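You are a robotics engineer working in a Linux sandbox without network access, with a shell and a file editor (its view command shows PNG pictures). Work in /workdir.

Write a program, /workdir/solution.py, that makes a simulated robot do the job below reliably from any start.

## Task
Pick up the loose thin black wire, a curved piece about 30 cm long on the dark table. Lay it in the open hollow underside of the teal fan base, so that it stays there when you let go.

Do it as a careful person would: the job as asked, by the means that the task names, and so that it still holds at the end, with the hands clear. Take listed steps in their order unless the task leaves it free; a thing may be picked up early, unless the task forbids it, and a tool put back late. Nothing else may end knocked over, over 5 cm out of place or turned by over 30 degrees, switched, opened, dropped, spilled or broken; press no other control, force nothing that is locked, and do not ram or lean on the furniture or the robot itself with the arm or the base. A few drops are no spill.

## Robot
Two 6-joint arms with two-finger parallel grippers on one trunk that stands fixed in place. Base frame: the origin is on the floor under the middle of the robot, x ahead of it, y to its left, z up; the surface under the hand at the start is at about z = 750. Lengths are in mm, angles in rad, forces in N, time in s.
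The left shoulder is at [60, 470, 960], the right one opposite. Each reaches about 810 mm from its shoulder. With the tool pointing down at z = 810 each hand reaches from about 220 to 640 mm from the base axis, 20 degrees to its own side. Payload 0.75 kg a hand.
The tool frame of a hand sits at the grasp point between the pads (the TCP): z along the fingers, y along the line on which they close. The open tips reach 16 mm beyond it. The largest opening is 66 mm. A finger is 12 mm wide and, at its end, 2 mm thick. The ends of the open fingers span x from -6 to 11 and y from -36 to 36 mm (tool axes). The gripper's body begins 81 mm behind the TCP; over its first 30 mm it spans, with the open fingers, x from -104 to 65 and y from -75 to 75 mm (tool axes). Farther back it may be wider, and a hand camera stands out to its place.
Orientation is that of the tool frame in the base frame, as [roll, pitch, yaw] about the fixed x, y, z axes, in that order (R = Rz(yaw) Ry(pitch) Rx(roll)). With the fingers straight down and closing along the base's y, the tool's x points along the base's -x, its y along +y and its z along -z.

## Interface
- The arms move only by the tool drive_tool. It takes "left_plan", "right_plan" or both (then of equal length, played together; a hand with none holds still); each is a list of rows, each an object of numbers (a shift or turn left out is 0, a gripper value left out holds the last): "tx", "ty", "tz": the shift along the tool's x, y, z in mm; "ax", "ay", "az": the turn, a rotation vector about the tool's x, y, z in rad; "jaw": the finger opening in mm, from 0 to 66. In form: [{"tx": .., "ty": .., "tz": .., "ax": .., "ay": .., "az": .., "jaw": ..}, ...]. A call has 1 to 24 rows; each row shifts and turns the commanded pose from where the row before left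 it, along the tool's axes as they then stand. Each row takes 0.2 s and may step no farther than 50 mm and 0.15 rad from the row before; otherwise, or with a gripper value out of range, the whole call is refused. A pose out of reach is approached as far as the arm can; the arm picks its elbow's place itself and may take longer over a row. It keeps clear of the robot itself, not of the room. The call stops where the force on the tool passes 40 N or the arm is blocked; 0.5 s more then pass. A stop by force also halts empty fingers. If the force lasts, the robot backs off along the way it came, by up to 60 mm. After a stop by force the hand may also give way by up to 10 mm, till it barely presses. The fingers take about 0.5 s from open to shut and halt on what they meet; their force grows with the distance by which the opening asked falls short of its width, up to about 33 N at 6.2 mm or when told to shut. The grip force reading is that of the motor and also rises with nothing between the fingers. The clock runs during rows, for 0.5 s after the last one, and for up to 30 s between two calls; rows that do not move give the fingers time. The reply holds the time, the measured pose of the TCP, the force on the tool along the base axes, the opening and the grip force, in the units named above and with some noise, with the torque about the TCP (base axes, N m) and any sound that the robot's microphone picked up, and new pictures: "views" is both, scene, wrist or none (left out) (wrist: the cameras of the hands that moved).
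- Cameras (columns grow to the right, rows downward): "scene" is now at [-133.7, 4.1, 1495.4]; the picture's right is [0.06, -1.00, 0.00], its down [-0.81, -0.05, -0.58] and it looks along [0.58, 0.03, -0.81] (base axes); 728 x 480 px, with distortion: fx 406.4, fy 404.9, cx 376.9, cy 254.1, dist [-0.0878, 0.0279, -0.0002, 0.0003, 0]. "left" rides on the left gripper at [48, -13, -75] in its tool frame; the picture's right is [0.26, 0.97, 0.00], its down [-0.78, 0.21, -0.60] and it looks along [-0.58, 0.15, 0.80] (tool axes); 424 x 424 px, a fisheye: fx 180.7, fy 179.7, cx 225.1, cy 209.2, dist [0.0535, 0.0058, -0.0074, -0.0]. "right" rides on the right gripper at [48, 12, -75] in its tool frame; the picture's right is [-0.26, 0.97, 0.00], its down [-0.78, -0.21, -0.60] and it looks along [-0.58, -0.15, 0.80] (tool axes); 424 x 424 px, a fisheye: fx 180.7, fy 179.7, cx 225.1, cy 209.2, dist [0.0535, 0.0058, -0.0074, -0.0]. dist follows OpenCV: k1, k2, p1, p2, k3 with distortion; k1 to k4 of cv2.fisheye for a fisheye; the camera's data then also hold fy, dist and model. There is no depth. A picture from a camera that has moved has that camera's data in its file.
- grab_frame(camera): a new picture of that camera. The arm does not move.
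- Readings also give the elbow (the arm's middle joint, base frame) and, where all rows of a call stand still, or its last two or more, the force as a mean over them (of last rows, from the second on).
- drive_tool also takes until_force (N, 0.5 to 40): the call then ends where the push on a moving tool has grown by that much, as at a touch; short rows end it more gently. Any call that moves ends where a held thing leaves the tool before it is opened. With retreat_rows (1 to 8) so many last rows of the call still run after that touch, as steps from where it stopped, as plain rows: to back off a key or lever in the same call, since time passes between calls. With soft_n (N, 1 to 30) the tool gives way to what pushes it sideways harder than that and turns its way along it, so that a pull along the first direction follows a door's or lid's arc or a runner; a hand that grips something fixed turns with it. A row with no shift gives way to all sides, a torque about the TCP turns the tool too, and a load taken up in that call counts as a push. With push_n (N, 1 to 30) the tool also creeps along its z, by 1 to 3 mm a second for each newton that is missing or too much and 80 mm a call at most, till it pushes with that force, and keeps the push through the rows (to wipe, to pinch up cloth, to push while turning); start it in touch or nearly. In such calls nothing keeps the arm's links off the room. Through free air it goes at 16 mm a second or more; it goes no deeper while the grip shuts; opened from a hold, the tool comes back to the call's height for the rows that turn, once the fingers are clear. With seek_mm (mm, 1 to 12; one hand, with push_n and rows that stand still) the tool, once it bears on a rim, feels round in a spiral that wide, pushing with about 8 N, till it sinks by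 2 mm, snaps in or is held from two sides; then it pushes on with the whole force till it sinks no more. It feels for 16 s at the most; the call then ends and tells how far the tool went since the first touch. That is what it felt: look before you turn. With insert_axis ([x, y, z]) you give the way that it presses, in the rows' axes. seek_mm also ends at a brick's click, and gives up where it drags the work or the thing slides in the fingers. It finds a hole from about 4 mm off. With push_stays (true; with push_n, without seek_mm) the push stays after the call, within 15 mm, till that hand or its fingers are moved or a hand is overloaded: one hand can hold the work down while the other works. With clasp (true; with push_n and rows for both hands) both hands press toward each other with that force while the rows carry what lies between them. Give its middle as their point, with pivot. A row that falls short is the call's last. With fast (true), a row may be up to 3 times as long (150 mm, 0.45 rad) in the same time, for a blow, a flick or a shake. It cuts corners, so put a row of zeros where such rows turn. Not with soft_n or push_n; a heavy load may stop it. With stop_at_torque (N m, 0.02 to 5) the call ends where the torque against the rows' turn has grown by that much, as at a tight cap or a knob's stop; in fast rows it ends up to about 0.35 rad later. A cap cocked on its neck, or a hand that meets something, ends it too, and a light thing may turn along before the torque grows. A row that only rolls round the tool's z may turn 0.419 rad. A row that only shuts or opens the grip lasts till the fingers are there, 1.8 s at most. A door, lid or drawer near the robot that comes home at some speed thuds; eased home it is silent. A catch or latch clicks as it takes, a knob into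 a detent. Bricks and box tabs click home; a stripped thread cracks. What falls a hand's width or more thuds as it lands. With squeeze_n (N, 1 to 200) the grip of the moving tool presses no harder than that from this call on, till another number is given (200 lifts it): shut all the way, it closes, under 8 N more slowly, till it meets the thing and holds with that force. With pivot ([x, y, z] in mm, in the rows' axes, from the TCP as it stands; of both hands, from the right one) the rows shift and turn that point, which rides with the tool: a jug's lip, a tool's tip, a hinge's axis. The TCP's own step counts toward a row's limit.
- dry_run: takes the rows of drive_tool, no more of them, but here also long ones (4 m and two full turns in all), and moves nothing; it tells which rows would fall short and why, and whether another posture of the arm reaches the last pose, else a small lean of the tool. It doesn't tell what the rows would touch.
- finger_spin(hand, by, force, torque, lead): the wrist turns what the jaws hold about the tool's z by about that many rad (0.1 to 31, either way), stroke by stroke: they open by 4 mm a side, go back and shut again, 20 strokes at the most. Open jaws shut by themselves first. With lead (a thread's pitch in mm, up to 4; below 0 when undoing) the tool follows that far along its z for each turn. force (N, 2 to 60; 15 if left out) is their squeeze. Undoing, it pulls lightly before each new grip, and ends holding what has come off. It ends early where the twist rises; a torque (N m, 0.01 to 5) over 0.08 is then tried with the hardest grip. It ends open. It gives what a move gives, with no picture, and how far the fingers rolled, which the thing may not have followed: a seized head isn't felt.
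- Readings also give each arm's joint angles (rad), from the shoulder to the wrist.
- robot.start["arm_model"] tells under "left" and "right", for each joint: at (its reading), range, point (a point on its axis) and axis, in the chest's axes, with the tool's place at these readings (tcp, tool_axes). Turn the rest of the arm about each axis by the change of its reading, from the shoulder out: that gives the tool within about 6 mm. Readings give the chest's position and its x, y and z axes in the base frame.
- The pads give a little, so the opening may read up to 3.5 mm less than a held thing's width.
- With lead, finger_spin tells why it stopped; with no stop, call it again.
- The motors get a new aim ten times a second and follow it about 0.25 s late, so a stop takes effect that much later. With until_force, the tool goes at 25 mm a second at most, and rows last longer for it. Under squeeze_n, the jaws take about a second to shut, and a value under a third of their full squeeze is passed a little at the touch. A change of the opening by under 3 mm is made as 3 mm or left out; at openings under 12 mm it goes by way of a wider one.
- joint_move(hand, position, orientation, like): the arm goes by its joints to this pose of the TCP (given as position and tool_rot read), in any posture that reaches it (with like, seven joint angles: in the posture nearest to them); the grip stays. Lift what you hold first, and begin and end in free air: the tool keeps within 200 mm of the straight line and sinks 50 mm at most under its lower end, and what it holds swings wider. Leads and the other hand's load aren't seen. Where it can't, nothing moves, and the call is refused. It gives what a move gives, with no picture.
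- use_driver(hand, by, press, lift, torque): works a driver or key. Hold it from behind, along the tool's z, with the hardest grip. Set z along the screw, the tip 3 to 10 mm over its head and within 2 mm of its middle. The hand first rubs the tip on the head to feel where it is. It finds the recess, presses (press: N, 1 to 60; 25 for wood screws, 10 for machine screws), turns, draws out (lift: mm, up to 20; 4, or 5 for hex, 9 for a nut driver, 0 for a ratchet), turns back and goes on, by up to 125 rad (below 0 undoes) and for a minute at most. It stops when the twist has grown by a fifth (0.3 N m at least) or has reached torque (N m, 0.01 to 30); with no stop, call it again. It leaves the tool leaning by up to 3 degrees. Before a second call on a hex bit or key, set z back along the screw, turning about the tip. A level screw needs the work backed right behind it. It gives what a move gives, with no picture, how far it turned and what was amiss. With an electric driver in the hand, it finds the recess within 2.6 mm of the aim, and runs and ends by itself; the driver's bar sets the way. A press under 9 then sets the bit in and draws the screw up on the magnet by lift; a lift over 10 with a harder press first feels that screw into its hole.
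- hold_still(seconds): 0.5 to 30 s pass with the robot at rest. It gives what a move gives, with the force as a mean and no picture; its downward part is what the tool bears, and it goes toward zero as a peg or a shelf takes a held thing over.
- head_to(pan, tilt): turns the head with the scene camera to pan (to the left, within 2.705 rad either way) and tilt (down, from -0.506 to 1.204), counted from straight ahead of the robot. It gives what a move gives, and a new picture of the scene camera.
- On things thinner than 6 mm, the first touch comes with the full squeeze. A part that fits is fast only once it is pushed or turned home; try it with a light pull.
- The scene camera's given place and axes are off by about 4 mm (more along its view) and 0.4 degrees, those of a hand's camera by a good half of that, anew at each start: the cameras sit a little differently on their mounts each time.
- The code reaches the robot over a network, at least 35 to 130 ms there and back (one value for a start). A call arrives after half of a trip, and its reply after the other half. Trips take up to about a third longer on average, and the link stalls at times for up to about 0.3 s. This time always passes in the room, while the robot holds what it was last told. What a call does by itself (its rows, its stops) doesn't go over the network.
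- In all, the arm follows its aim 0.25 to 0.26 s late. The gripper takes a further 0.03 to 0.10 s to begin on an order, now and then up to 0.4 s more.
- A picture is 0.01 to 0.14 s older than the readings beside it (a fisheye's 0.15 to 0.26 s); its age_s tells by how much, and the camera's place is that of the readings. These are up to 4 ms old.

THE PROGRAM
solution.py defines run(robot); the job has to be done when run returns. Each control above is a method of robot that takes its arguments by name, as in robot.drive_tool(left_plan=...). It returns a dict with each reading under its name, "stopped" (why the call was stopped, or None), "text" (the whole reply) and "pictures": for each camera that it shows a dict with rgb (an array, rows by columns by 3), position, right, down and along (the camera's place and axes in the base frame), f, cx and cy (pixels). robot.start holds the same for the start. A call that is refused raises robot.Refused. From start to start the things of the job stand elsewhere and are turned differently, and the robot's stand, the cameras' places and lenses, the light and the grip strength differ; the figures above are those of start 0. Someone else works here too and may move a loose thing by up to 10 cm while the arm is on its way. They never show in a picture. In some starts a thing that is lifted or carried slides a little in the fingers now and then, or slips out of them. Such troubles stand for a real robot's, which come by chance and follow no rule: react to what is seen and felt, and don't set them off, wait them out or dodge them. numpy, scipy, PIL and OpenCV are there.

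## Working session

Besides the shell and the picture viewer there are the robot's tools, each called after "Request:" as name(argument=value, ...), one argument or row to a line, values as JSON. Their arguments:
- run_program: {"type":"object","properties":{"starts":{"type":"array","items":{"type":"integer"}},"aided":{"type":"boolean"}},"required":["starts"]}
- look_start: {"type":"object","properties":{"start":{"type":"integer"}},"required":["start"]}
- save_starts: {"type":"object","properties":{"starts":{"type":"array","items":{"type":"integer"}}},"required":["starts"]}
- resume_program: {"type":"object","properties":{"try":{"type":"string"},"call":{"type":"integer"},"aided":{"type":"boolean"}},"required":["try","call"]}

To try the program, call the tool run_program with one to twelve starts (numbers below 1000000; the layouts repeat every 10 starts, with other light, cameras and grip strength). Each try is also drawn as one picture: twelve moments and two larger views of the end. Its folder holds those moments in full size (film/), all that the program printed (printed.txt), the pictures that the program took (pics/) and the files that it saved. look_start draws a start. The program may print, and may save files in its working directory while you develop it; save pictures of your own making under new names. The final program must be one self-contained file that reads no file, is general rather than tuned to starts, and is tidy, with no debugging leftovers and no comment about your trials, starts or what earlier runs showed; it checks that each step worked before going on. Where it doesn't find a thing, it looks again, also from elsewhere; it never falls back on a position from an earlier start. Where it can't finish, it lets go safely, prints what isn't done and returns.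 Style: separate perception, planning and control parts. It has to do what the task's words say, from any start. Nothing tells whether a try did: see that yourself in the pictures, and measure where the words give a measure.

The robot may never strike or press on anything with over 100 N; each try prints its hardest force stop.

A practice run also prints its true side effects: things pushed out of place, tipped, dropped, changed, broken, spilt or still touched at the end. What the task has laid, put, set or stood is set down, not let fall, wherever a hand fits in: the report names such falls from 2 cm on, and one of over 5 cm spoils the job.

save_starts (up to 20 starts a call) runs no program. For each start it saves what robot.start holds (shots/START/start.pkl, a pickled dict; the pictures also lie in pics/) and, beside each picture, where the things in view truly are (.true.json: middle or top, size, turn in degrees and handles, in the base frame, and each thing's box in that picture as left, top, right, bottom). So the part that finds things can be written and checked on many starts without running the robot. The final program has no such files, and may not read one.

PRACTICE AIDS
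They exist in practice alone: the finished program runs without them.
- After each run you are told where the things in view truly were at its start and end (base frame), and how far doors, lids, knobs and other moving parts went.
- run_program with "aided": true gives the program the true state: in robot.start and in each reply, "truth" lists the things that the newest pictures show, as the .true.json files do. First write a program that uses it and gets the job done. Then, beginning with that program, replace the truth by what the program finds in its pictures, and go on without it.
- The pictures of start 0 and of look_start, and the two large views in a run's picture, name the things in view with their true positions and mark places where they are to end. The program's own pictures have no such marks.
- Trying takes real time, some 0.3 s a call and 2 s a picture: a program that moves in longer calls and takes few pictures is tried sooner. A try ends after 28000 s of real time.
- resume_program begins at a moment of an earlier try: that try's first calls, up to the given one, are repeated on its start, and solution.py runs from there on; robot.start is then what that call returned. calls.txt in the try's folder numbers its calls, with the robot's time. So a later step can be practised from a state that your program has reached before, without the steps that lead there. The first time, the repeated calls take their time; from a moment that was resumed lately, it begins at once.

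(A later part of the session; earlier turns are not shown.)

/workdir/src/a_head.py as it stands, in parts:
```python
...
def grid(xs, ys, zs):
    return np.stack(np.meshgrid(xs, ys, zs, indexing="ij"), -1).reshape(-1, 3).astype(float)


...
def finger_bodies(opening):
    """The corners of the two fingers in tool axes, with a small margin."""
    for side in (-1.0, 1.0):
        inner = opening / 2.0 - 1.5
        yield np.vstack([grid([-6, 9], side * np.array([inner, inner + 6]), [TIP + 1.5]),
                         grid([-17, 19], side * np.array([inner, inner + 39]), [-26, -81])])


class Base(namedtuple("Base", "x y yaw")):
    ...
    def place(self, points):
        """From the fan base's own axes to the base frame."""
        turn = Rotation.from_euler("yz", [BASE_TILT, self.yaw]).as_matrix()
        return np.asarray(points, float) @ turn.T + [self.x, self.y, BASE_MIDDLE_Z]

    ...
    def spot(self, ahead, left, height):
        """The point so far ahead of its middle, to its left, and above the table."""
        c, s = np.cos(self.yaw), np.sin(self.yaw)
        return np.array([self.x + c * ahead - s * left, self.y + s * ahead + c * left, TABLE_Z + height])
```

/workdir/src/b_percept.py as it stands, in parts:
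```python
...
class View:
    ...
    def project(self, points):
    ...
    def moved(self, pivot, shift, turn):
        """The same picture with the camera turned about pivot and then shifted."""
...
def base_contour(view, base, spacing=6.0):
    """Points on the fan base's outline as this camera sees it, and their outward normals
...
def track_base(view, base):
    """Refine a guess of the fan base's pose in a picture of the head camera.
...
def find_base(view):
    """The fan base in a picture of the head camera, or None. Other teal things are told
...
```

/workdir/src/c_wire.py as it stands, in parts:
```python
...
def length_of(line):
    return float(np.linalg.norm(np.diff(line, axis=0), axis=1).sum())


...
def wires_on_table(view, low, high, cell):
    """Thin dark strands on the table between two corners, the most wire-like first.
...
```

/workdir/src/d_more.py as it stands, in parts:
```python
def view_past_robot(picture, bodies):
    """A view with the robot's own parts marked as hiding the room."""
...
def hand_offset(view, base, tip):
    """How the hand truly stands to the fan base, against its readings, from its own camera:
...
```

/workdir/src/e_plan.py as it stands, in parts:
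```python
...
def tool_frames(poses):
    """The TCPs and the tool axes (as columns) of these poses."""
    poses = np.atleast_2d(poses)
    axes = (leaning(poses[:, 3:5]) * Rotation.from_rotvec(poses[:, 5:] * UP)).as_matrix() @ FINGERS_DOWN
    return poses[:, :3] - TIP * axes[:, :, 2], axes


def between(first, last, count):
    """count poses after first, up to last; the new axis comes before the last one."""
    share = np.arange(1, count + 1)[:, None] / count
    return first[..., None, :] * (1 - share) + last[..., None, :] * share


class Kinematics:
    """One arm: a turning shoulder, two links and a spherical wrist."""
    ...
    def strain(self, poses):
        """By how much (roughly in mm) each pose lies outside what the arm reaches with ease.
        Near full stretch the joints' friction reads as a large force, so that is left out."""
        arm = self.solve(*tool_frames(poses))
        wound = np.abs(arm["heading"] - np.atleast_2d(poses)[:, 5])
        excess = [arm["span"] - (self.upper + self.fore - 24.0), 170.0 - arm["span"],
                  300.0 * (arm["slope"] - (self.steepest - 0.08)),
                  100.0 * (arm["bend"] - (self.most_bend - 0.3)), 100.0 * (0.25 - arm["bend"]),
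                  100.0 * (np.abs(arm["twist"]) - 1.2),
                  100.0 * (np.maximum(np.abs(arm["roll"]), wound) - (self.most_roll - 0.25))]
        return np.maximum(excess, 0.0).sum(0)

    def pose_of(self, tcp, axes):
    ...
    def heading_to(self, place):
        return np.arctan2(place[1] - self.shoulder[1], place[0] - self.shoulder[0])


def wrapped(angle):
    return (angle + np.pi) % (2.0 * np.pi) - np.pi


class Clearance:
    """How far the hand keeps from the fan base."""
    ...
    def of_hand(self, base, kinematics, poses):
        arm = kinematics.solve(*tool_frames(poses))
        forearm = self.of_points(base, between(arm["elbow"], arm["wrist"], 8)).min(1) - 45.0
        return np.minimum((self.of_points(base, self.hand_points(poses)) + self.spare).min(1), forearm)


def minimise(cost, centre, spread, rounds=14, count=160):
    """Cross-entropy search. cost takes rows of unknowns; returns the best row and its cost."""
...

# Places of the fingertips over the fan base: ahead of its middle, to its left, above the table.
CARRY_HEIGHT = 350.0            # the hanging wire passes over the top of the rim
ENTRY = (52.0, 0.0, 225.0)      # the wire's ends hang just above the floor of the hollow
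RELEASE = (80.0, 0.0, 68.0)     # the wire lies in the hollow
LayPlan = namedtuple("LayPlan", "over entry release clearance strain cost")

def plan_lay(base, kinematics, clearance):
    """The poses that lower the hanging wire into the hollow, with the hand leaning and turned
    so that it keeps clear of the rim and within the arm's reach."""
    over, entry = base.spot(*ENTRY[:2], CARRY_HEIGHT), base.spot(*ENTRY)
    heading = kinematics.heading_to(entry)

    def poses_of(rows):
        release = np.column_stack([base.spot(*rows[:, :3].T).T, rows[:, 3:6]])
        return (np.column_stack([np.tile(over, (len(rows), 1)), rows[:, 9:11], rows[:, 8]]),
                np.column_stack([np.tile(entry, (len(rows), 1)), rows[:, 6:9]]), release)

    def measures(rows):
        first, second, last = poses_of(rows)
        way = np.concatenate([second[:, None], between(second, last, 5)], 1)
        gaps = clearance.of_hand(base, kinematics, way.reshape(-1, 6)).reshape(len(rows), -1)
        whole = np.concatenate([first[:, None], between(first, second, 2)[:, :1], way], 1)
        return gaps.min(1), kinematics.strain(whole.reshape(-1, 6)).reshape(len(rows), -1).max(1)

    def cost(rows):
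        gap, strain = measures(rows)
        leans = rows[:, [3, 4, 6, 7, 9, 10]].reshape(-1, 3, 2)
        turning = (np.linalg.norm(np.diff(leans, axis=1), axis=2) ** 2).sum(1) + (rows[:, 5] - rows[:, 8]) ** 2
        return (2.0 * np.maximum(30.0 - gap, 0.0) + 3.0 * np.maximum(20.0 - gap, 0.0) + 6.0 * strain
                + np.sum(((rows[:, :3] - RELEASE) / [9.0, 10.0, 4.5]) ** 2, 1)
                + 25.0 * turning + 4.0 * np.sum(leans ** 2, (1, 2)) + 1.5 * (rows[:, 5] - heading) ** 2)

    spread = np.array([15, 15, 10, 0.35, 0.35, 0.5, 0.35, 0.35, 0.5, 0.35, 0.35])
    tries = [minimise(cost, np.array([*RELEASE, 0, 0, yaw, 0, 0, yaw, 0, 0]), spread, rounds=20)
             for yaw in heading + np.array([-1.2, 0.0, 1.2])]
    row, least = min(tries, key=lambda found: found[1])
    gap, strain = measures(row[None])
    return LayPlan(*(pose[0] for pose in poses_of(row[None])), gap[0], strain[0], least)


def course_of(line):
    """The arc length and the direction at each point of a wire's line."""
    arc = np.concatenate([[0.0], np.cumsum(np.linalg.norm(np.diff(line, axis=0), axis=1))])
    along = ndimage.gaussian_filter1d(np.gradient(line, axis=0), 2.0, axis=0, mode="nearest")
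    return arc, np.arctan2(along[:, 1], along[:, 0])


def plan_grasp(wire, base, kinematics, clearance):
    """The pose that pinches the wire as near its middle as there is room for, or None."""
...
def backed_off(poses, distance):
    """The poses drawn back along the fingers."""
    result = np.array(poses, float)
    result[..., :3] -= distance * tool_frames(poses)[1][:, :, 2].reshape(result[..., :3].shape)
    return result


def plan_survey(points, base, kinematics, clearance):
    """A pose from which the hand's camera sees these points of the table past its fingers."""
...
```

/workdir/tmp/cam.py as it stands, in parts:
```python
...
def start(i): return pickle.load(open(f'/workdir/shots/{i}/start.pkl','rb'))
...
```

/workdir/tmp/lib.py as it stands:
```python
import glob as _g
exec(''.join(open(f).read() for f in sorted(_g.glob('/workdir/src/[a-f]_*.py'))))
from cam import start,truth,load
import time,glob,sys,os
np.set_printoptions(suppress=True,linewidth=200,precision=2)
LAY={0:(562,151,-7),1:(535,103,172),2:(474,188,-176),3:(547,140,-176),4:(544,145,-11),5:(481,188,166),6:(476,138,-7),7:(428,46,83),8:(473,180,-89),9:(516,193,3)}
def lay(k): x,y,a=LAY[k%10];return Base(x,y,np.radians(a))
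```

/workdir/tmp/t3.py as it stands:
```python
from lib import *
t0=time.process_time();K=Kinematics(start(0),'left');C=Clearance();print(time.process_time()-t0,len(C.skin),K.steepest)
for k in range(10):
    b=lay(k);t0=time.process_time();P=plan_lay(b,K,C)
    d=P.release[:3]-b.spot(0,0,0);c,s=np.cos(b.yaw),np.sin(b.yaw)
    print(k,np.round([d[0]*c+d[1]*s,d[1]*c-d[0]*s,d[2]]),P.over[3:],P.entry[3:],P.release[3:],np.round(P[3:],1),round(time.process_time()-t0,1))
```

```bash
cd /workdir/src; python3 - <<'E'
s=open('e_plan.py').read()
i=s.index("def plan_lay");j=s.index("def course_of")
s=s[:i]+'''def plan_lay(base, kinematics, clearance):
    """The poses that lower the hanging wire into the hollow, with the hand leaning and turned
    so that it keeps clear of the rim and within the arm's reach."""
    heading = kinematics.heading_to(base.spot(*ENTRY))

    def posed(rows):
        return np.column_stack([base.spot(*rows[:, :3].T).T, rows[:, 3:]])

    def measures(ways):
        poses = ways.reshape(-1, 6)
        return (clearance.of_hand(base, kinematics, poses).reshape(len(ways), -1).min(1),
                kinematics.strain(poses).reshape(len(ways), -1).max(1))

    def hazard(ways):
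        gap, strain = measures(ways)
        return 2.0 * np.maximum(32.0 - gap, 0.0) + 4.0 * np.maximum(22.0 - gap, 0.0) + 8.0 * strain

    def release_cost(rows):
        return (hazard(posed(rows)[:, None]) + np.sum(((rows[:, :3] - RELEASE) / [9.0, 10.0, 4.5]) ** 2, 1)
                + 10.0 * np.sum(rows[:, 3:5] ** 2, 1) + 1.5 * (rows[:, 5] - heading) ** 2)

    def leading_to(later, place, slack):
        def cost(rows):
            return (hazard(between(later[None], posed(rows), 6)) + np.sum(((rows[:, :3] - place) / slack) ** 2, 1)
                    + 20.0 * np.sum((rows[:, 3:] - later[3:]) ** 2, 1))

        row, least = minimise(cost, np.array([*place, *later[3:]]), np.array([*2 * slack, 0.3, 0.3, 0.2]))
        return posed(row[None])[0], least

    tries = [minimise(release_cost, np.array([*RELEASE, 0.0, 0.0, heading + turn]),
                      np.array([20.0, 20.0, 12.0, 0.4, 0.4, 0.5]), rounds=24, count=240)
             for turn in (-1.4, -0.5, 0.5, 1.4)]
    row, release_least = min(tries, key=lambda found: found[1])
    release = posed(row[None])[0]
    entry, entry_least = leading_to(release, ENTRY, np.array([4.0, 3.0, 2.0]))
    over, _ = leading_to(entry, (*ENTRY[:2], CARRY_HEIGHT), np.array([4.0, 4.0, 2.0]))
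    gap, strain = measures(np.vstack([over, between(over, entry, 4), between(entry, release, 12)])[None])
    return LayPlan(over, entry, release, gap[0], strain[0], release_least + entry_least)


'''+s[j:]
open('e_plan.py','w').write(s)
E
cat > f_control.py <<'E'
# ======================================================================================
# Control
# ======================================================================================

class NotDone(Exception):
    """The job cannot go on."""


class Rig:
    """The robot with its newest readings, and its cameras."""

    def __init__(self, robot):
        self.robot = robot
        self.readings = dict(robot.start)
        self.arms = {hand: Arm(self, hand) for hand in ("left", "right")}

    def call(self, control, **arguments):
        reply = getattr(self.robot, control)(**arguments)
        self.readings.update(reply)
        return reply

    def look(self, camera):
        """A new view, with the robot's own parts masked."""
        picture = self.call("grab_frame", camera=camera)["pictures"][camera]
        bodies = []
        for hand, arm in self.arms.items():
            bodies += arm.finger_corners() + (arm.own_corners() if hand == camera else arm.link_corners())
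        shoulder = self.arms["left"].kinematics.shoulder
        bodies += [grid([-300, shoulder[0] + PLATE_AHEAD], [y, y + 100], [shoulder[2] - PLATE_BELOW])
                   for y in range(-700, 700, 100)]
        return view_past_robot(picture, bodies)

    def face(self, place):
        """Turn the head toward a place."""
        eye = self.robot.start["pictures"]["scene"]["position"]
        x, y, z = np.asarray(place, float) - eye
        self.call("head_to", pan=float(np.arctan2(y, x)),
                  tilt=float(np.clip(np.arctan2(-z, np.hypot(x, y)), 0.3, 1.15)))


class Arm:
    """Moves one hand through poses."""

    def __init__(self, rig, hand):
        self.rig, self.hand = rig, hand
        self.kinematics = Kinematics(rig.readings, hand)

    def reading(self, name):
        return np.array(self.rig.readings[f"{self.hand}_{name}"], float)

    def frame(self):
        return self.reading("position"), Rotation.from_euler("xyz", self.reading("tool_rot")).as_matrix()

    def pose(self):
        return self.kinematics.pose_of(*self.frame())

    def finger_corners(self):
        tcp, axes = self.frame()
        return [tcp + corners @ axes.T for corners in finger_bodies(float(self.reading("width")))]

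    def own_corners(self):
        """What of the hand, apart from the fingers, shows in its own camera."""
        tcp, axes = self.frame()
        return [tcp + grid([-110, 20], [y, y + 50], [-110, -62]) @ axes.T for y in (-75, -25, 25)]

    def link_corners(self):
        """The hand and the arm's links as other cameras see them."""
        tcp, axes = self.frame()
        cube = grid([-48, 48], [-48, 48], [-48, 48])
        shoulder, elbow = self.kinematics.shoulder, self.reading("elbow")
        wrist = tcp - self.kinematics.hand * axes[:, 2]
        return ([tcp + grid(*(box + [-8, 8])) @ axes.T for box, _ in HAND[3:]]
                + [np.vstack([cube + elbow, cube + wrist]), np.vstack([cube + elbow, cube + shoulder]),
                   shoulder + grid([-110, 110], [-110, 110], [-PLATE_BELOW, 30])])

    def drive(self, rows, **options):
        """Returns why the call was stopped, or None."""
        return self.rig.call("drive_tool", **{f"{self.hand}_plan": rows}, **options)["stopped"]

    def rows_to(self, goal, step, turn):
        here = self.pose()
        count = int(max(np.linalg.norm(goal[:3] - here[:3]) / step, np.linalg.norm(goal[3:] - here[3:]) / turn)) + 1
        tcps, axes = tool_frames(np.vstack([here, between(here, goal, count)]))
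        rows = []
        for k in range(count):
            shift = (tcps[k + 1] - tcps[k]) @ axes[k]
            spin = Rotation.from_matrix(axes[k].T @ axes[k + 1]).as_rotvec()
            rows.append(dict(zip(("tx", "ty", "tz", "ax", "ay", "az"), map(float, [*shift, *spin]))))
        return rows

    def move(self, goal, step=25.0, turn=0.1, within=20.0, jaw=None):
        """Go straight to a pose. The soft joints fall short of a command, so the rest of the
        way is sent again. Returns whether the fingertips came within the given distance."""
        for _ in range(5):
            rows = self.rows_to(goal, step, turn)
            if jaw is not None:
                rows[0]["jaw"], jaw = float(jaw), None
            self.drive(rows[:24])
            off = self.pose() - goal
            if np.linalg.norm(off[:3]) < within and np.linalg.norm(off[3:]) < 0.03 + within / 200.0:
                return True
        return False

    def set_jaw(self, opening):
        self.drive([{"jaw": float(opening)}] + [{}] * 3)

    def raise_to(self, height, **options):
        goal = self.pose()
        goal[2] = TABLE_Z + height
        return self.move(goal, **options)

    def rest_pose(self):
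        shoulder = self.kinematics.shoulder
        return np.array([shoulder[0] + 300.0, 1.05 * shoulder[1], TABLE_Z + 310.0, 0.0, 0.0, 0.0])


E
cat > g_job.py <<'E'
def run(robot):
    rig = Rig(robot)
    clearance = Clearance()
    for arm in rig.arms.values():
        if np.linalg.norm(arm.pose()[:2] - arm.rest_pose()[:2]) > 60:
            arm.move(arm.rest_pose(), step=40.0, within=50.0)
    rig.face([430.0, 100.0, TABLE_Z])
    view = rig.look("scene")
    base = find_base(view)
    wires = wires_on_table(view, (170, -700), (760, 700), 1.8)
    show(view, wires, base)
    arm = rig.arms["left"]
    kin = arm.kinematics
    lay = plan_lay(base, kin, clearance)
    print("PLAN", base, np.round(lay[3:], 1))
    wire = wires[0]
    points = np.vstack([w.line for w in wires if w.worth > 40 and w.contrast > 0.06 and cKDTree(wire.line).query(w.line)[0].min() < 110])
    for attempt in range(3):
        survey = plan_survey(points, base, kin, clearance)
        arm.move(np.array([*survey[:2], TABLE_Z + 260, *survey[3:]]), step=35.0, within=40.0, jaw=66)
        arm.move(survey)
        view = rig.look(arm.hand)
        middle = points.mean(0)
        wires = wires_on_table(view, middle - 260, middle + 260, 1.2)
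        show(view, wires, base)
        wire = wires[0]
        points = wire.line
        if length_of(wire.line) > 280:
            break
    grasp = plan_grasp(wire, base, kin, clearance)
    print("GRASP", np.round(grasp, 2))
    arm.move(backed_off(grasp, 110.0), jaw=34)
    for height, cell in ((55.0, 0.9), (18.0, 0.7)):
        arm.move(backed_off(grasp, height), step=15.0, within=5.0)
        view = rig.look(arm.hand)
        wires = wires_on_table(view, grasp[:2] - 90, grasp[:2] + 90, cell)
        show(view, wires, base)
        line = wires[0].line
        near = np.linalg.norm(line[:, :2] - grasp[:2], axis=1).argmin()
        print("SERVO", np.round(line[near, :2] - grasp[:2], 1), np.round(wrapped(2 * (course_of(line)[1][near] - grasp[5])) / 2, 2))
        grasp[:2] = line[near, :2]
    arm.move(backed_off(grasp, 12.0), step=8.0, within=5.0)
    arm.drive([{"tz": 3.0}] * 8, until_force=4.0)
    arm.drive([{"jaw": 0.0}] * 5, push_n=3.0)
    arm.raise_to(70.0, step=10.0)
    rig.look(arm.hand)
    arm.raise_to(CARRY_HEIGHT - 30)
    rig.look(arm.hand)
    view = rig.look("scene")
    print("BASE again", track_base(view, base))
    arm.move(lay.over, step=20.0, turn=0.07)
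    arm.move(lay.entry, step=12.0, turn=0.05, within=6.0)
    view = rig.look(arm.hand)
    offset = hand_offset(view, base, arm.pose()[:3])
    print("OFFSET", offset and (np.round(offset[0], 1), np.round(Rotation.from_matrix(offset[1]).as_rotvec(degrees=True), 1)))
    show(view.moved(arm.pose()[:3], *offset) if offset else view, [], base)
    shift, turn = offset or (np.zeros(3), np.eye(3))

    def corrected(pose):
        axes = turn.T @ tool_frames(pose)[1][0]
        return kin.pose_of(pose[:3] - shift - TIP * axes[:, 2], axes)

    way = [corrected(pose) for pose in np.vstack([lay.entry, between(lay.entry, lay.release, 5)])]
    for pose in way:
        arm.move(pose, step=6.0, turn=0.03, within=7.0)
    rig.look(arm.hand)
    arm.set_jaw(16.0)
    rig.look(arm.hand)
    for pose in way[-2::-1]:
        arm.move(pose, step=8.0, turn=0.04, within=9.0)
    arm.set_jaw(66.0)
    rig.look(arm.hand)
    arm.move(lay.over)
    arm.move(arm.rest_pose(), within=50.0)
    rig.look("scene")
E
cat > ../tmp/dev.py <<'E'


# ---- DEV hooks
import sys as _sys
_n=[0];_T={}
def show(view,wires,base,extra=None):
    im=(255*(view.rgb/255)**.7).astype(np.uint8);im[view.clear==0]=(im[view.clear==0]*[.6,.6,1]).astype(np.uint8)
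    for k,w in enumerate(wires[:4]): cv2.polylines(im,[(view.project(w.line)+[3,3]).astype(np.int32)],False,(255,0,0) if k==0 else (255,255,0),1)
    if base is not None:
        for a in view.project(base.place(base_contour(view,base)[0])): cv2.circle(im,tuple(np.clip(a,-999,999).astype(int)),1,(255,0,255),-1)
    _n[0]+=1;cv2.imwrite(f'dbg{_n[0]:02d}.png',im[...,::-1])
    if wires: print('WIRES',_n[0],[f"{length_of(w.line):.0f}/{w.worth:.0f}/{w.contrast:.2f}" for w in wires[:4]])
_call=Rig.call
def _logged(self,control,**a):
    r=_call(self,control,**a)
    for t in (self.robot.start.get('truth') or [])+(r.get('truth') or []):
        if t['name']=='fan base': _T['b']=t
    if control=='drive_tool':
        h='left' if 'left_plan' in a else 'right'
        print(f"  t={r['time_s']:.1f} {h[0]} n={len(a[h+'_plan'])} {np.round(self.arms[h].pose(),2).tolist()} F={r[h+'_ft_force']} w={r[h+'_width']} g={r[h+'_grip_force']}",('STOP '+r['stopped']) if r['stopped'] else '',[l for l in r['text'].split('\n') if 'sound' in l or 'heard' in l or 'short' in l] or '')
    if control=='grab_frame':
        _T['k']=_T.get('k',0)+1
        import pickle
        pickle.dump(({k:v for k,v in self.readings.items() if k not in('pictures','text')},r['pictures'],r.get('truth')),open(f"look{_T['k']:02d}.pkl",'wb'))
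        for t in r.get('truth') or []:
            if t['name']=='black wire' and 'b' in _T:
                b=_T['b'];Q=Rotation.from_euler('z',b['yaw'],degrees=True).as_matrix();f=lambda P:np.round((np.array(P)-[*b['centre'][:2],750])@Q).astype(int).tolist()
                print('TRUE look',_T['k'],a['camera'],t['centre'],'local',f(t['centre']),f(t['corners']),t['top_z']-750,'base',b['centre'],b['yaw'])
    return r
Rig.call=_logged
E
cat > ../tmp/build.sh <<'E'
cd /workdir; cat src/[a-g]_*.py > solution.py; [ "$1" = final ] || cat tmp/dev.py >> solution.py; python3 -m py_compile solution.py
E
cd ../tmp; sh build.sh; export OMP_NUM_THREADS=1 OPENBLAS_NUM_THREADS=1; python3 t3.py
```

```text
0.093687456 578 1.4176857679178676
0 [111.  -4.  86.] [-0.37  0.82 -0.14] [-0.19  0.71 -0.14] [-0.5   0.3  -0.42] [ 14.4   0.  101.3] 1.1
1 [84. -0. 71.] [-0.34  0.21 -1.12] [-0.11  0.03 -1.13] [-0.11  0.03 -1.13] [32.  0.  1.] 1.1
2 [84. -0. 70.] [-0.1  -0.   -0.97] [-0.1  -0.   -0.97] [-0.1  -0.   -0.97] [32.   0.   0.8] 1.2
3 [85.  1. 70.] [-0.34  0.16 -0.98] [-0.1  -0.01 -0.98] [-0.1  -0.01 -0.98] [32.   0.   0.8] 1.2
4 [104.  -2.  80.] [-0.36  0.72 -0.16] [-0.15  0.61 -0.15] [-0.42  0.25 -0.52] [ 12.6   0.  105.1] 1.1
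5 [84. -0. 70.] [-0.23  0.07 -0.56] [-0.23  0.07 -0.56] [-0.23  0.07 -0.56] [32.  0.  1.] 1.2
6 [82.  0. 72.] [-0.23  0.5  -0.25] [-0.    0.34 -0.25] [-0.05  0.16 -0.27] [28.   0.   3.7] 1.1
7 [85.  0. 70.] [-0.14  0.26 -0.6 ] [ 0.02  0.1  -0.6 ] [ 0.02  0.1  -0.6 ] [32.   0.   0.6] 1.1
8 [82. -0. 70.] [-0.27  0.17 -0.85] [-0.03 -0.02 -0.84] [-0.   -0.04 -0.84] [32.   0.   0.4] 1.1
9 [82. -0. 72.] [-0.31  0.42 -0.08] [-0.07  0.28 -0.07] [-0.07  0.14 -0.11] [26.8  0.   3.5] 1.2
```

```bash
cd /workdir/src; python3 - <<'E'
s=open('e_plan.py').read()
i=s.index("# Places of the fingertips over");j=s.index("def course_of")
s=s[:i]+'''# The fingertips' way into the hollow: places (ahead of the fan base's middle, to its left, above
# the table), each with the slack by which it may give way to reach and clearance.
CARRY_HEIGHT = 350.0
LAY_STOPS = np.array([
    [[52.0, 0.0, CARRY_HEIGHT], [4.0, 4.0, 2.0]],      # the hanging wire has passed over the rim
    [[52.0, 0.0, 225.0], [3.0, 3.0, 2.0]],             # its ends hang just above the hollow's floor
    [[55.0, 0.0, 160.0], [8.0, 10.0, 4.0]],            # they have settled behind the switch
    [[80.0, 0.0, 68.0], [9.0, 10.0, 4.5]]])            # the whole wire lies in the hollow

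LayPlan = namedtuple("LayPlan", "poses clearance strain cost")


def plan_lay(base, kinematics, clearance):
    """The poses that lower the hanging wire into the hollow, with the hand leaning and turned
    so that it keeps clear of the rim and within the arm's reach."""
    heading = kinematics.heading_to(base.spot(*LAY_STOPS[-1, 0]))

    def posed(rows):
        return np.column_stack([base.spot(*rows[:, :3].T).T, rows[:, 3:]])

    def measures(ways):
        poses = ways.reshape(-1, 6)
        return (clearance.of_hand(base, kinematics, poses).reshape(len(ways), -1).min(1),
                kinematics.strain(poses).reshape(len(ways), -1).max(1))

    def hazard(ways):
        gap, strain = measures(ways)
        return 2.0 * np.maximum(32.0 - gap, 0.0) + 4.0 * np.maximum(22.0 - gap, 0.0) + 8.0 * strain

    def settle(stop, guess, neighbours, **effort):
        """The best row for one stop, given the rows of the stops next to it."""
        place, slack = LAY_STOPS[stop]

        def cost(rows):
            poses = posed(rows)
            total = (hazard(poses[:, None]) + np.sum(((rows[:, :3] - place) / slack) ** 2, 1)
                     + 6.0 * np.sum(rows[:, 3:5] ** 2, 1) + (rows[:, 5] - heading) ** 2)
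            for other in neighbours:
                total += hazard(between(poses, posed(other[None]), 5)[:, :-1])
                total += 20.0 * np.sum((rows[:, 3:] - other[3:]) ** 2, 1)
            return total

        return minimise(cost, guess, np.array([*2 * slack, 0.3, 0.3, 0.4]), **effort)

    last = len(LAY_STOPS) - 1
    tries = [settle(last, np.array([*LAY_STOPS[last, 0], 0.0, 0.0, heading + turn]), [], rounds=24, count=240)
             for turn in (-1.4, -0.5, 0.5, 1.4)]
    rows = [min(tries, key=lambda found: found[1])[0]]
    for stop in range(last - 1, -1, -1):
        rows.insert(0, settle(stop, np.array([*LAY_STOPS[stop, 0], *rows[0][3:]]), rows[:1])[0])
    total = 0.0
    for stop in (2, 1, 3, 2, 0):
        rows[stop], least = settle(stop, rows[stop], rows[max(stop - 1, 0):stop] + rows[stop + 1:stop + 2])
        total += least
    poses = posed(np.array(rows))
    gap, strain = measures(between(poses[:-1], poses[1:], 8).reshape(1, -1, 6))
    return LayPlan(poses, gap[0], strain[0], total)


'''+s[j:]
s=s.replace("self.fore - 24.0","self.fore - 22.0")
open('e_plan.py','w').write(s)
s=open('g_job.py').read()
s=s.replace("lay[3:]","lay[1:]").replace("lay.over","lay.poses[0]").replace("arm.move(lay.entry,","arm.move(lay.poses[1],").replace("np.vstack([lay.entry, between(lay.entry, lay.release, 5)])","np.vstack([lay.poses[1], *between(lay.poses[1:-1], lay.poses[2:], 3)])")
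open('g_job.py','w').write(s)
E
cd ../tmp; cat > t3.py <<'E'
from lib import *
t0=time.process_time();K=Kinematics(start(0),'left');C=Clearance()
for k in range(10):
    b=lay(k);t0=time.process_time();P=plan_lay(b,K,C);o=[]
    for p in P.poses:
        d=p[:3]-b.spot(0,0,0);c,s=np.cos(b.yaw),np.sin(b.yaw);o.append(f"{np.round([d[0]*c+d[1]*s,d[1]*c-d[0]*s,d[2]]).astype(int)}{p[3:]}")
    print(k,*o[1:],np.round(P[1:],1),round(time.process_time()-t0,1))
E
sh build.sh; export OMP_NUM_THREADS=1 OPENBLAS_NUM_THREADS=1; python3 t3.py
```

```text
0 [ 52   0 225][-0.41  0.42 -0.17] [ 89   4 167][-0.34  0.51 -0.05] [117  -1  84][-0.49  0.36 -0.29] [ 20.   0. 188.] 2.7
1 [ 52   0 225][-0.19  0.09 -1.12] [ 55   0 160][-0.14  0.04 -1.14] [84  0 70][-0.13 -0.01 -1.17] [32.   0.   4.6] 2.8
2 [ 52   0 225][-0.06 -0.02 -0.96] [ 55   0 160][-0.08 -0.02 -0.98] [85  0 70][-0.12 -0.03 -1.  ] [32.   0.   1.2] 2.8
3 [ 52   0 225][-0.18  0.06 -0.95] [ 55   0 160][-0.13  0.01 -0.96] [85  0 70][-0.12 -0.04 -0.98] [32.   0.   3.9] 2.9
4 [ 52   0 225][-0.33  0.48 -0.13] [ 80   5 164][-0.21  0.54 -0.23] [115   3  84][-0.42  0.34 -0.31] [ 20.   0. 162.] 2.9
5 [ 52   0 225][-0.12  0.03 -0.58] [ 55   0 160][-0.16  0.04 -0.58] [84  0 70][-0.24  0.07 -0.57] [32.   0.   1.8] 2.8
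6 [ 52   0 225][-0.09  0.3  -0.33] [ 61   1 160][ 0.05  0.29 -0.26] [82 -1 73][ 0.    0.23 -0.25] [31.2  0.  12. ] 2.8
7 [ 52   0 225][-0.07  0.13 -0.62] [ 55   0 160][-0.02  0.1  -0.61] [85  0 70][ 0.02  0.1  -0.61] [32.   0.   2.4] 2.9
8 [ 52   0 225][-0.11  0.06 -0.82] [ 55   0 160][-0.05  0.   -0.82] [82  0 70][ 0.   -0.06 -0.83] [32.   0.   3.2] 2.9
9 [ 52   0 225][-0.14  0.28 -0.15] [ 60   1 160][-0.02  0.22 -0.09] [84  2 73][-0.04  0.21 -0.04] [31.2  0.  11.7] 2.9
```

```bash
cd /workdir && ls -la . src tmp runs && wc -l src/*.py && cat tmp/build.sh && cat src/a_head.py src/b_percept.py
```

```text
.:
total 80
drwxr-xr-x  9 agent agent  4096 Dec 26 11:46 .
drwxr-xr-x 22 root  root   4096 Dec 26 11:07 ..
drwxr-xr-x  2 agent agent  4096 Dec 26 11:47 __pycache__
drwxr-xr-x  2 agent agent  4096 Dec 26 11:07 pics
drwxr-xr-x  9 agent agent  4096 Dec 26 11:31 runs
drwxr-xr-x 42 agent agent  4096 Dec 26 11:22 shots
-rw-r--r--  1 agent agent 44604 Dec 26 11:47 solution.py
drwxr-xr-x  2 agent agent  4096 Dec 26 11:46 src
drwxr-xr-x  3 agent agent  4096 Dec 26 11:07 start0
drwxr-xr-x  2 agent agent  4096 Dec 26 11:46 tmp

runs:
total 36
drwxr-xr-x 9 agent agent 4096 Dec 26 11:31 .
drwxr-xr-x 9 agent agent 4096 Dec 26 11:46 ..
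drwxr-xr-x 3 agent agent 4096 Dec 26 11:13 002_start2
drwxr-xr-x 3 agent agent 4096 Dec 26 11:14 003_start7
drwxr-xr-x 4 agent agent 4096 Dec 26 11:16 004_start3
drwxr-xr-x 4 agent agent 4096 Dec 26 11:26 006_start0
drwxr-xr-x 4 agent agent 4096 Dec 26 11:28 007_start0
drwxr-xr-x 4 agent agent 4096 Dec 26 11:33 008_start0
drwxr-xr-x 4 agent agent 4096 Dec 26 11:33 008_start3

src:
total 68
drwxr-xr-x 2 agent agent  4096 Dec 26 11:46 .
drwxr-xr-x 9 agent agent  4096 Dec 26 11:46 ..
-rw-r--r-- 1 agent agent  4660 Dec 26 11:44 a_head.py
-rw-r--r-- 1 agent agent  9743 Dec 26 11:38 b_percept.py
-rw-r--r-- 1 agent agent  6219 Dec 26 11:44 c_wire.py
-rw-r--r-- 1 agent agent   963 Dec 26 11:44 d_more.py
-rw-r--r-- 1 agent agent 12904 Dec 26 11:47 e_plan.py
-rw-r--r-- 1 agent agent  4866 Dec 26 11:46 f_control.py
-rw-r--r-- 1 agent agent  3291 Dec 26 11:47 g_job.py

tmp:
total 2452
drwxr-xr-x 2 agent agent    4096 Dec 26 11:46 .
drwxr-xr-x 9 agent agent    4096 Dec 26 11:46 ..
-rw-r--r-- 1 agent agent     132 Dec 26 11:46 build.sh
-rw-r--r-- 1 agent agent    1907 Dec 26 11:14 cam.py
-rw-r--r-- 1 agent agent    1958 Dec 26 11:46 dev.py
-rw-r--r-- 1 agent agent    1629 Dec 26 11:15 devlib.py
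-rw-r--r-- 1 agent agent    2013 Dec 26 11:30 devplan.py
-rw-r--r-- 1 agent agent    2863 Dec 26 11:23 fitshape.py
-rw-r--r-- 1 agent agent    3465 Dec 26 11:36 geo.py
-rw-r--r-- 1 agent agent    1232 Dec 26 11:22 hull.py
-rw-r--r-- 1 agent agent     439 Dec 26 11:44 lib.py
-rw-r--r-- 1 agent agent 1722355 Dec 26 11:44 m1.png
-rw-r--r-- 1 agent agent     377 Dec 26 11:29 m1.py
-rw-r--r-- 1 agent agent  696549 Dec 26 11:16 m2.png
-rw-r--r-- 1 agent agent     119 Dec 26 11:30 mk.sh
-rw-r--r-- 1 agent agent     749 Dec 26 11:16 mont.py
-rw-r--r-- 1 agent agent    1192 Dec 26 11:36 opt1.py
-rw-r--r-- 1 agent agent    2286 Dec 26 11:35 rimfit.py
-rw-r--r-- 1 agent agent     604 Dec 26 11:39 t2.py
-rw-r--r-- 1 agent agent     397 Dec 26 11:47 t3.py
-rw-r--r-- 1 agent agent     782 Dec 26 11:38 t_base.py
-rw-r--r-- 1 agent agent    1374 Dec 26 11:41 t_wire.py
-rw-r--r-- 1 agent agent    2128 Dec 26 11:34 wr.py
  112 src/a_head.py
  203 src/b_percept.py
  119 src/c_wire.py
   23 src/d_more.py
  254 src/e_plan.py
  116 src/f_control.py
   75 src/g_job.py
  902 total
cd /workdir; cat src/[a-g]_*.py > solution.py; [ "$1" = final ] || cat tmp/dev.py >> solution.py; python3 -m py_compile solution.py
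"""Pick up the loose black wire and lay it in the hollow underside of the teal fan base.

The file has four parts: shapes, perception, planning and control.
Lengths are in mm and angles in rad, in the robot's base frame unless said otherwise.
"""
from collections import namedtuple

import cv2
import numpy as np
from scipy import ndimage, sparse
from scipy.optimize import least_squares
from scipy.sparse import csgraph
from scipy.spatial import cKDTree
from scipy.spatial.transform import Rotation

# ======================================================================================
# Shapes
# ======================================================================================

TABLE_Z = 750.0
WIRE_LENGTH = 330.0
TIP = 16.0                   # how far the fingertips reach beyond the TCP
UP = np.array([0.0, 0.0, 1.0])

# The fan base rests on the end of its neck and on the low wall of its tray. Its own axes:
# X runs down the slope of the tray, Y across it, Z out of the hollow.
BASE_TILT = np.radians(44.0)
BASE_MIDDLE_Z = TABLE_Z + 35.0
RIM_Z = 87.5
FLOOR_Z = 44.0


def unit(v):
    return v / (np.linalg.norm(v, axis=-1, keepdims=True) + 1e-12)


def outline(half_x, half_y, z, count, x=0.0, squareness=2.0, bulge=0.0):
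    """A closed curve at height z: an ellipse, or a rounded rectangle with bulging sides."""
    angle = np.linspace(0.0, 2.0 * np.pi, count, endpoint=False)
    c, s = np.cos(angle), np.sin(angle)
    r = (np.abs(c) ** squareness + np.abs(s) ** squareness) ** (-1.0 / squareness)
    c, s = c * r, s * r
    return np.column_stack([x + half_x * c * (1.0 - bulge * s * s),
                            half_y * s * (1.0 - bulge * c * c), np.full(count, z)])


def grid(xs, ys, zs):
    return np.stack(np.meshgrid(xs, ys, zs, indexing="ij"), -1).reshape(-1, 3).astype(float)


def tray_rings(count):
    """The tray's wall as rings, from the rim down to the floor."""
    return np.array([outline(119, 95, RIM_Z, count, squareness=12, bulge=0.075),
                     outline(114, 87, 71, count, squareness=10, bulge=0.075),
                     outline(107, 78, 55, count, squareness=8, bulge=0.06),
                     outline(92, 61, FLOOR_Z, count, squareness=2.6)])


def neck_rings(count):
    return np.array([outline(46, 36, 52, count, x=-46), outline(21, 17, -64, count, x=-42),
                     outline(8, 11, -84, count, x=-40)])


RIM = tray_rings(96)[0]
TRAY = np.vstack([RIM, *tray_rings(48)[1:]])
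NECK = np.vstack(neck_rings(20))
SWITCH = np.array([[45, 75], [-53, 53], [FLOOR_Z, 71]], float)      # the speed switch in the hollow

# The hand with its fingers nearly shut, as boxes in tool axes. Each comes with the part of the
# usual clearance that it can do without, since the pose is known best at the fingertips.
HAND = [(np.array(box, float), spare) for box, spare in [
    ([[-6, 8], [-8, 8], [0, TIP]], 12.0),
    ([[-10, 12], [-20, 20], [-22, 0]], 8.0),
    ([[-16, 18], [-38, 38], [-81, -22]], 4.0),
    ([[-26, 26], [-75, 75], [-108, -76]], 0.0),      # rail
    ([[-34, 34], [-40, 40], [-108, -81]], 0.0),
    ([[30, 65], [-26, 26], [-92, -68]], 0.0),        # camera
    ([[-106, -30], [-24, 24], [-140, -86]], 0.0),    # bracket
    ([[-32, 32], [-32, 32], [-220, -108]], 0.0)]]    # wrist

# The plate that carries the arms overhangs the table: its front and top, from a shoulder.
PLATE_AHEAD = 121.0
PLATE_BELOW = 127.0


def finger_bodies(opening):
    """The corners of the two fingers in tool axes, with a small margin."""
    for side in (-1.0, 1.0):
        inner = opening / 2.0 - 1.5
        yield np.vstack([grid([-6, 9], side * np.array([inner, inner + 6]), [TIP + 1.5]),
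                         grid([-17, 19], side * np.array([inner, inner + 39]), [-26, -81])])


class Base(namedtuple("Base", "x y yaw")):
    """Where the fan base lies. Its hollow faces upward and toward yaw."""

    def place(self, points):
        """From the fan base's own axes to the base frame."""
        turn = Rotation.from_euler("yz", [BASE_TILT, self.yaw]).as_matrix()
        return np.asarray(points, float) @ turn.T + [self.x, self.y, BASE_MIDDLE_Z]

    def local(self, points):
        """From the base frame to the fan base's own axes."""
        turn = Rotation.from_euler("yz", [BASE_TILT, self.yaw]).as_matrix()
        return (np.asarray(points, float) - [self.x, self.y, BASE_MIDDLE_Z]) @ turn

    def spot(self, ahead, left, height):
        """The point so far ahead of its middle, to its left, and above the table."""
        c, s = np.cos(self.yaw), np.sin(self.yaw)
        return np.array([self.x + c * ahead - s * left, self.y + s * ahead + c * left, TABLE_Z + height])


# ======================================================================================
# Perception
# ======================================================================================

class View:
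    """One picture with the pose and the lens of its camera."""

    def __init__(self, picture):
        self.rgb = np.asarray(picture["rgb"], np.float32)
        self.position = np.array(picture["position"], float)
        self.axes = np.array([picture["right"], picture["down"], picture["along"]], float)
        self.focal = np.array([picture["f"], picture.get("fy", picture["f"])], float)
        self.centre = np.array([picture["cx"], picture["cy"]], float)
        self.dist = np.concatenate([np.asarray(picture.get("dist", []), float), np.zeros(5)])
        self.fisheye = picture.get("model") == "fisheye"
        self.clear = np.ones(self.rgb.shape[:2], np.uint8)     # 0 where the room is hidden
        if self.fisheye:
            self.clear[:] = 0
            cv2.circle(self.clear, tuple(int(c) for c in self.centre), int(1.13 * self.focal[0]), 1, -1)
        red, green, blue = cv2.split(cv2.GaussianBlur(self.rgb, (0, 0), 0.7))
        cyan = np.minimum(green, blue)
        self.teal = (cyan - red) / (cyan + 20.0)

    def project(self, points):
        x, y, z = np.moveaxis((np.asarray(points, float) - self.position) @ self.axes.T, -1, 0)
        k = self.dist
        if self.fisheye:
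            r = np.hypot(x, y) + 1e-9
            angle = np.minimum(np.arctan2(r, z), 1.7)
            a2 = angle * angle
            scale = angle * (1 + a2 * (k[0] + a2 * (k[1] + a2 * (k[2] + a2 * k[3])))) / r
            u, v = x * scale, y * scale
        else:
            a, b = x / np.maximum(z, 1.0), y / np.maximum(z, 1.0)
            r2 = np.minimum(a * a + b * b, 2.5)
            gain = 1 + r2 * (k[0] + r2 * (k[1] + r2 * k[4]))
            u = a * gain + 2 * k[2] * a * b + k[3] * (r2 + 2 * a * a)
            v = b * gain + k[2] * (r2 + 2 * b * b) + 2 * k[3] * a * b
        return np.stack([u, v], -1) * self.focal + self.centre

    def on_level(self, pixel, z):
        """The point at height z that shows at this pixel."""
        ray = np.append((pixel - self.centre) / self.focal, 1.0) @ self.axes
        guess = self.position + ray * (z - self.position[2]) / min(ray[2], -0.05)
        fit = least_squares(lambda xy: self.project([*xy, z]) - pixel, guess[:2])
        return np.append(fit.x, z)

    @staticmethod
    def sample(image, pixels):
        return ndimage.map_coordinates(image, [pixels[..., 1], pixels[..., 0]], order=1)

    def shows(self, points):
        return self.sample(self.clear.astype(np.float32), self.project(points)) > 0.99

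    def hide(self, corners):
        """Mark what lies behind a convex body as hidden."""
        corners = np.asarray(corners, float)
        share = np.linspace(0.0, 1.0, 5)[:, None, None, None]
        pixels = self.project(share * corners[:, None] + (1 - share) * corners).reshape(-1, 2)
        cv2.fillConvexPoly(self.clear, cv2.convexHull(np.clip(pixels, -4000, 4000).astype(np.int32)), 0)

    def moved(self, pivot, shift, turn):
        """The same picture with the camera turned about pivot and then shifted."""
        other = object.__new__(View)
        other.__dict__.update(self.__dict__)
        other.position = pivot + turn @ (self.position - pivot) + shift
        other.axes = self.axes @ turn.T
        return other


# ---- The fan base --------------------------------------------------------------------

TEAL = 0.25


def base_contour(view, base, spacing=6.0):
    """Points on the fan base's outline as this camera sees it, and their outward normals
    in the picture. Tray and neck each show as a convex figure."""
    eye = base.local(view.position)
    ahead = unit(np.array([0.0, 0.0, 50.0]) - eye)
    side = unit(np.cross(ahead, [0.3, 1.0, 0.2]))
    frame = np.array([side, np.cross(ahead, side), ahead])

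    def flat(points):
        seen = (points - eye) @ frame.T
        return seen[:, :2] / np.maximum(seen[:, 2:], 5.0)

    hulls = [part[cv2.convexHull(flat(part).astype(np.float32) * 1000, returnPoints=False)[:, 0]]
             for part in (TRAY, NECK)]
    points, normals = [], []
    for hull, other in (hulls, hulls[::-1]):
        closed = np.vstack([hull, hull[:1]])
        loop = resample(closed, spacing)[:-1]
        fence = flat(other)
        edges = np.roll(fence, -1, 0) - fence
        offsets = flat(loop)[:, None] - fence
        sides = edges[:, 0] * offsets[..., 1] - edges[:, 1] * offsets[..., 0]
        free = (sides > 0).any(1) & (sides < 0).any(1)
        pixels = view.project(base.place(loop))
        along = unit(np.roll(pixels, -1, 0) - np.roll(pixels, 1, 0))
        normal = np.column_stack([along[:, 1], -along[:, 0]])
        normal *= np.sign(np.sum((pixels - pixels.mean(0)) * normal))
        points.append(loop[free])
        normals.append(normal[free])
    return np.vstack(points), np.vstack(normals)


def resample(line, spacing):
    """Evenly spaced points along a polyline, both ends included."""
    arc = np.concatenate([[0.0], np.cumsum(np.linalg.norm(np.diff(line, axis=0), axis=1))])
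    at = np.linspace(0.0, arc[-1], max(2, int(round(arc[-1] / spacing)) + 1))
    return np.column_stack([np.interp(at, arc, column) for column in line.T])


def fit_contour(posed, start, prior, reaches):
    """Move the fan base's outline onto the teal edges of a picture.

    posed(x) gives the view and the base for the unknowns x, and prior holds the weights that
    keep each of them near zero. Returns x, the share of the outline that is in view, and the
    share of that which lies on an edge."""
    x = np.array(start, float)
    for reach in reaches:
        view, base = posed(x)
        points, normals = base_contour(view, base)
        pixels = view.project(base.place(points))
        steps = np.arange(-reach - 1.5, reach + 1.6, 0.5)
        lines = pixels[:, None] + steps[:, None] * normals[:, None]
        # Teal is weighed by brightness, so that a blurred edge is found at its middle.
        cover = view.sample(np.maximum(view.teal, 0.0) * (view.rgb[..., 1] + 20.0), lines)
        teal = view.sample(view.teal, lines)
        drop = np.where((teal[:, :-6] > TEAL) & (teal[:, 6:] < 0.75 * teal[:, :-6]),
                        cover[:, :-6] - cover[:, 6:], 0.0)
        edges = lines[np.arange(len(lines)), drop.argmax(1) + 3]
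        in_view = view.shows(base.place(points))
        found = in_view & (drop.max(1) > 0) & (view.sample(view.clear.astype(np.float32), edges) > 0.99)
        if found.sum() < 12:
            return x, in_view.mean(), 0.0

        def misfit(trial):
            trial_view, trial_base = posed(trial)
            offsets = trial_view.project(trial_base.place(points[found])) - edges[found]
            return np.concatenate([np.sum(offsets * normals[found], 1), trial * prior])

        fit = least_squares(misfit, x, loss="soft_l1", f_scale=reach / 6.0, max_nfev=8)
        x = fit.x
    tolerance = 2.5 if view.fisheye else 1.2
    return x, in_view.mean(), np.sum(np.abs(fit.fun[:found.sum()]) < tolerance) / in_view.sum()


def track_base(view, base):
    """Refine a guess of the fan base's pose in a picture of the head camera.
    Returns the pose and the share of its outline that the picture confirms."""
    def posed(x):
        return (view.moved(view.position, x[3] * view.axes[2], np.eye(3)),
                Base(base.x + x[0], base.y + x[1], base.yaw + x[2] / 100.0))

    x, in_view, match = fit_contour(posed, np.zeros(4), np.array([0, 0, 0, 0.3]), (10, 6, 3, 2))
    return posed(x)[1], match if in_view > 0.45 else 0.0


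def silhouette(view, base):
    mask = np.zeros(view.clear.shape, np.uint8)
    for part in (TRAY, NECK):
        pixels = np.clip(view.project(base.place(part)), -4000, 4000)
        cv2.fillConvexPoly(mask, cv2.convexHull(np.round(pixels).astype(np.int32)), 1)
    return mask


def find_base(view):
    """The fan base in a picture of the head camera, or None. Other teal things are told
    from it by their outline."""
    labels, count = ndimage.label(ndimage.binary_fill_holes(view.teal > TEAL))
    best, best_match = None, 0.7
    for label in 1 + np.flatnonzero(np.bincount(labels.ravel(), minlength=count + 1)[1:] > 900):
        blob = labels == label
        rows, columns = np.nonzero(blob)
        pixels = np.column_stack([columns, rows]).astype(np.float32)
        anchors = [pixels.mean(0)]
        if len(pixels) > 5000:      # it may be two things that overlap in the picture
            spread = np.linalg.svd(pixels - anchors[0], full_matrices=False)[2][0]
            half = (pixels - anchors[0]) @ spread > 0
            anchors += [pixels[half].mean(0), pixels[~half].mean(0)]
        for anchor in anchors:
            middle = view.on_level(anchor, BASE_MIDDLE_Z + 40.0)
            guesses = []
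            for yaw in np.radians(np.arange(0, 360, 12)):
                guess = Base(middle[0], middle[1], yaw)
                moments = cv2.moments(silhouette(view, guess))
                if moments["m00"] == 0:
                    continue
                shown = np.array([moments["m10"], moments["m01"]]) / moments["m00"]
                guess = Base(*(2 * middle - view.on_level(shown, middle[2]))[:2], yaw)
                mask = silhouette(view, guess) > 0
                guesses.append((np.sum(mask & blob) / np.sum((mask & (view.clear > 0)) | blob), guess))
            for _, guess in sorted(guesses, reverse=True)[:4]:
                base, match = track_base(view, guess)
                if match > best_match:
                    best, best_match = base, match
            if best_match > 0.9:
                return best
    return best
```

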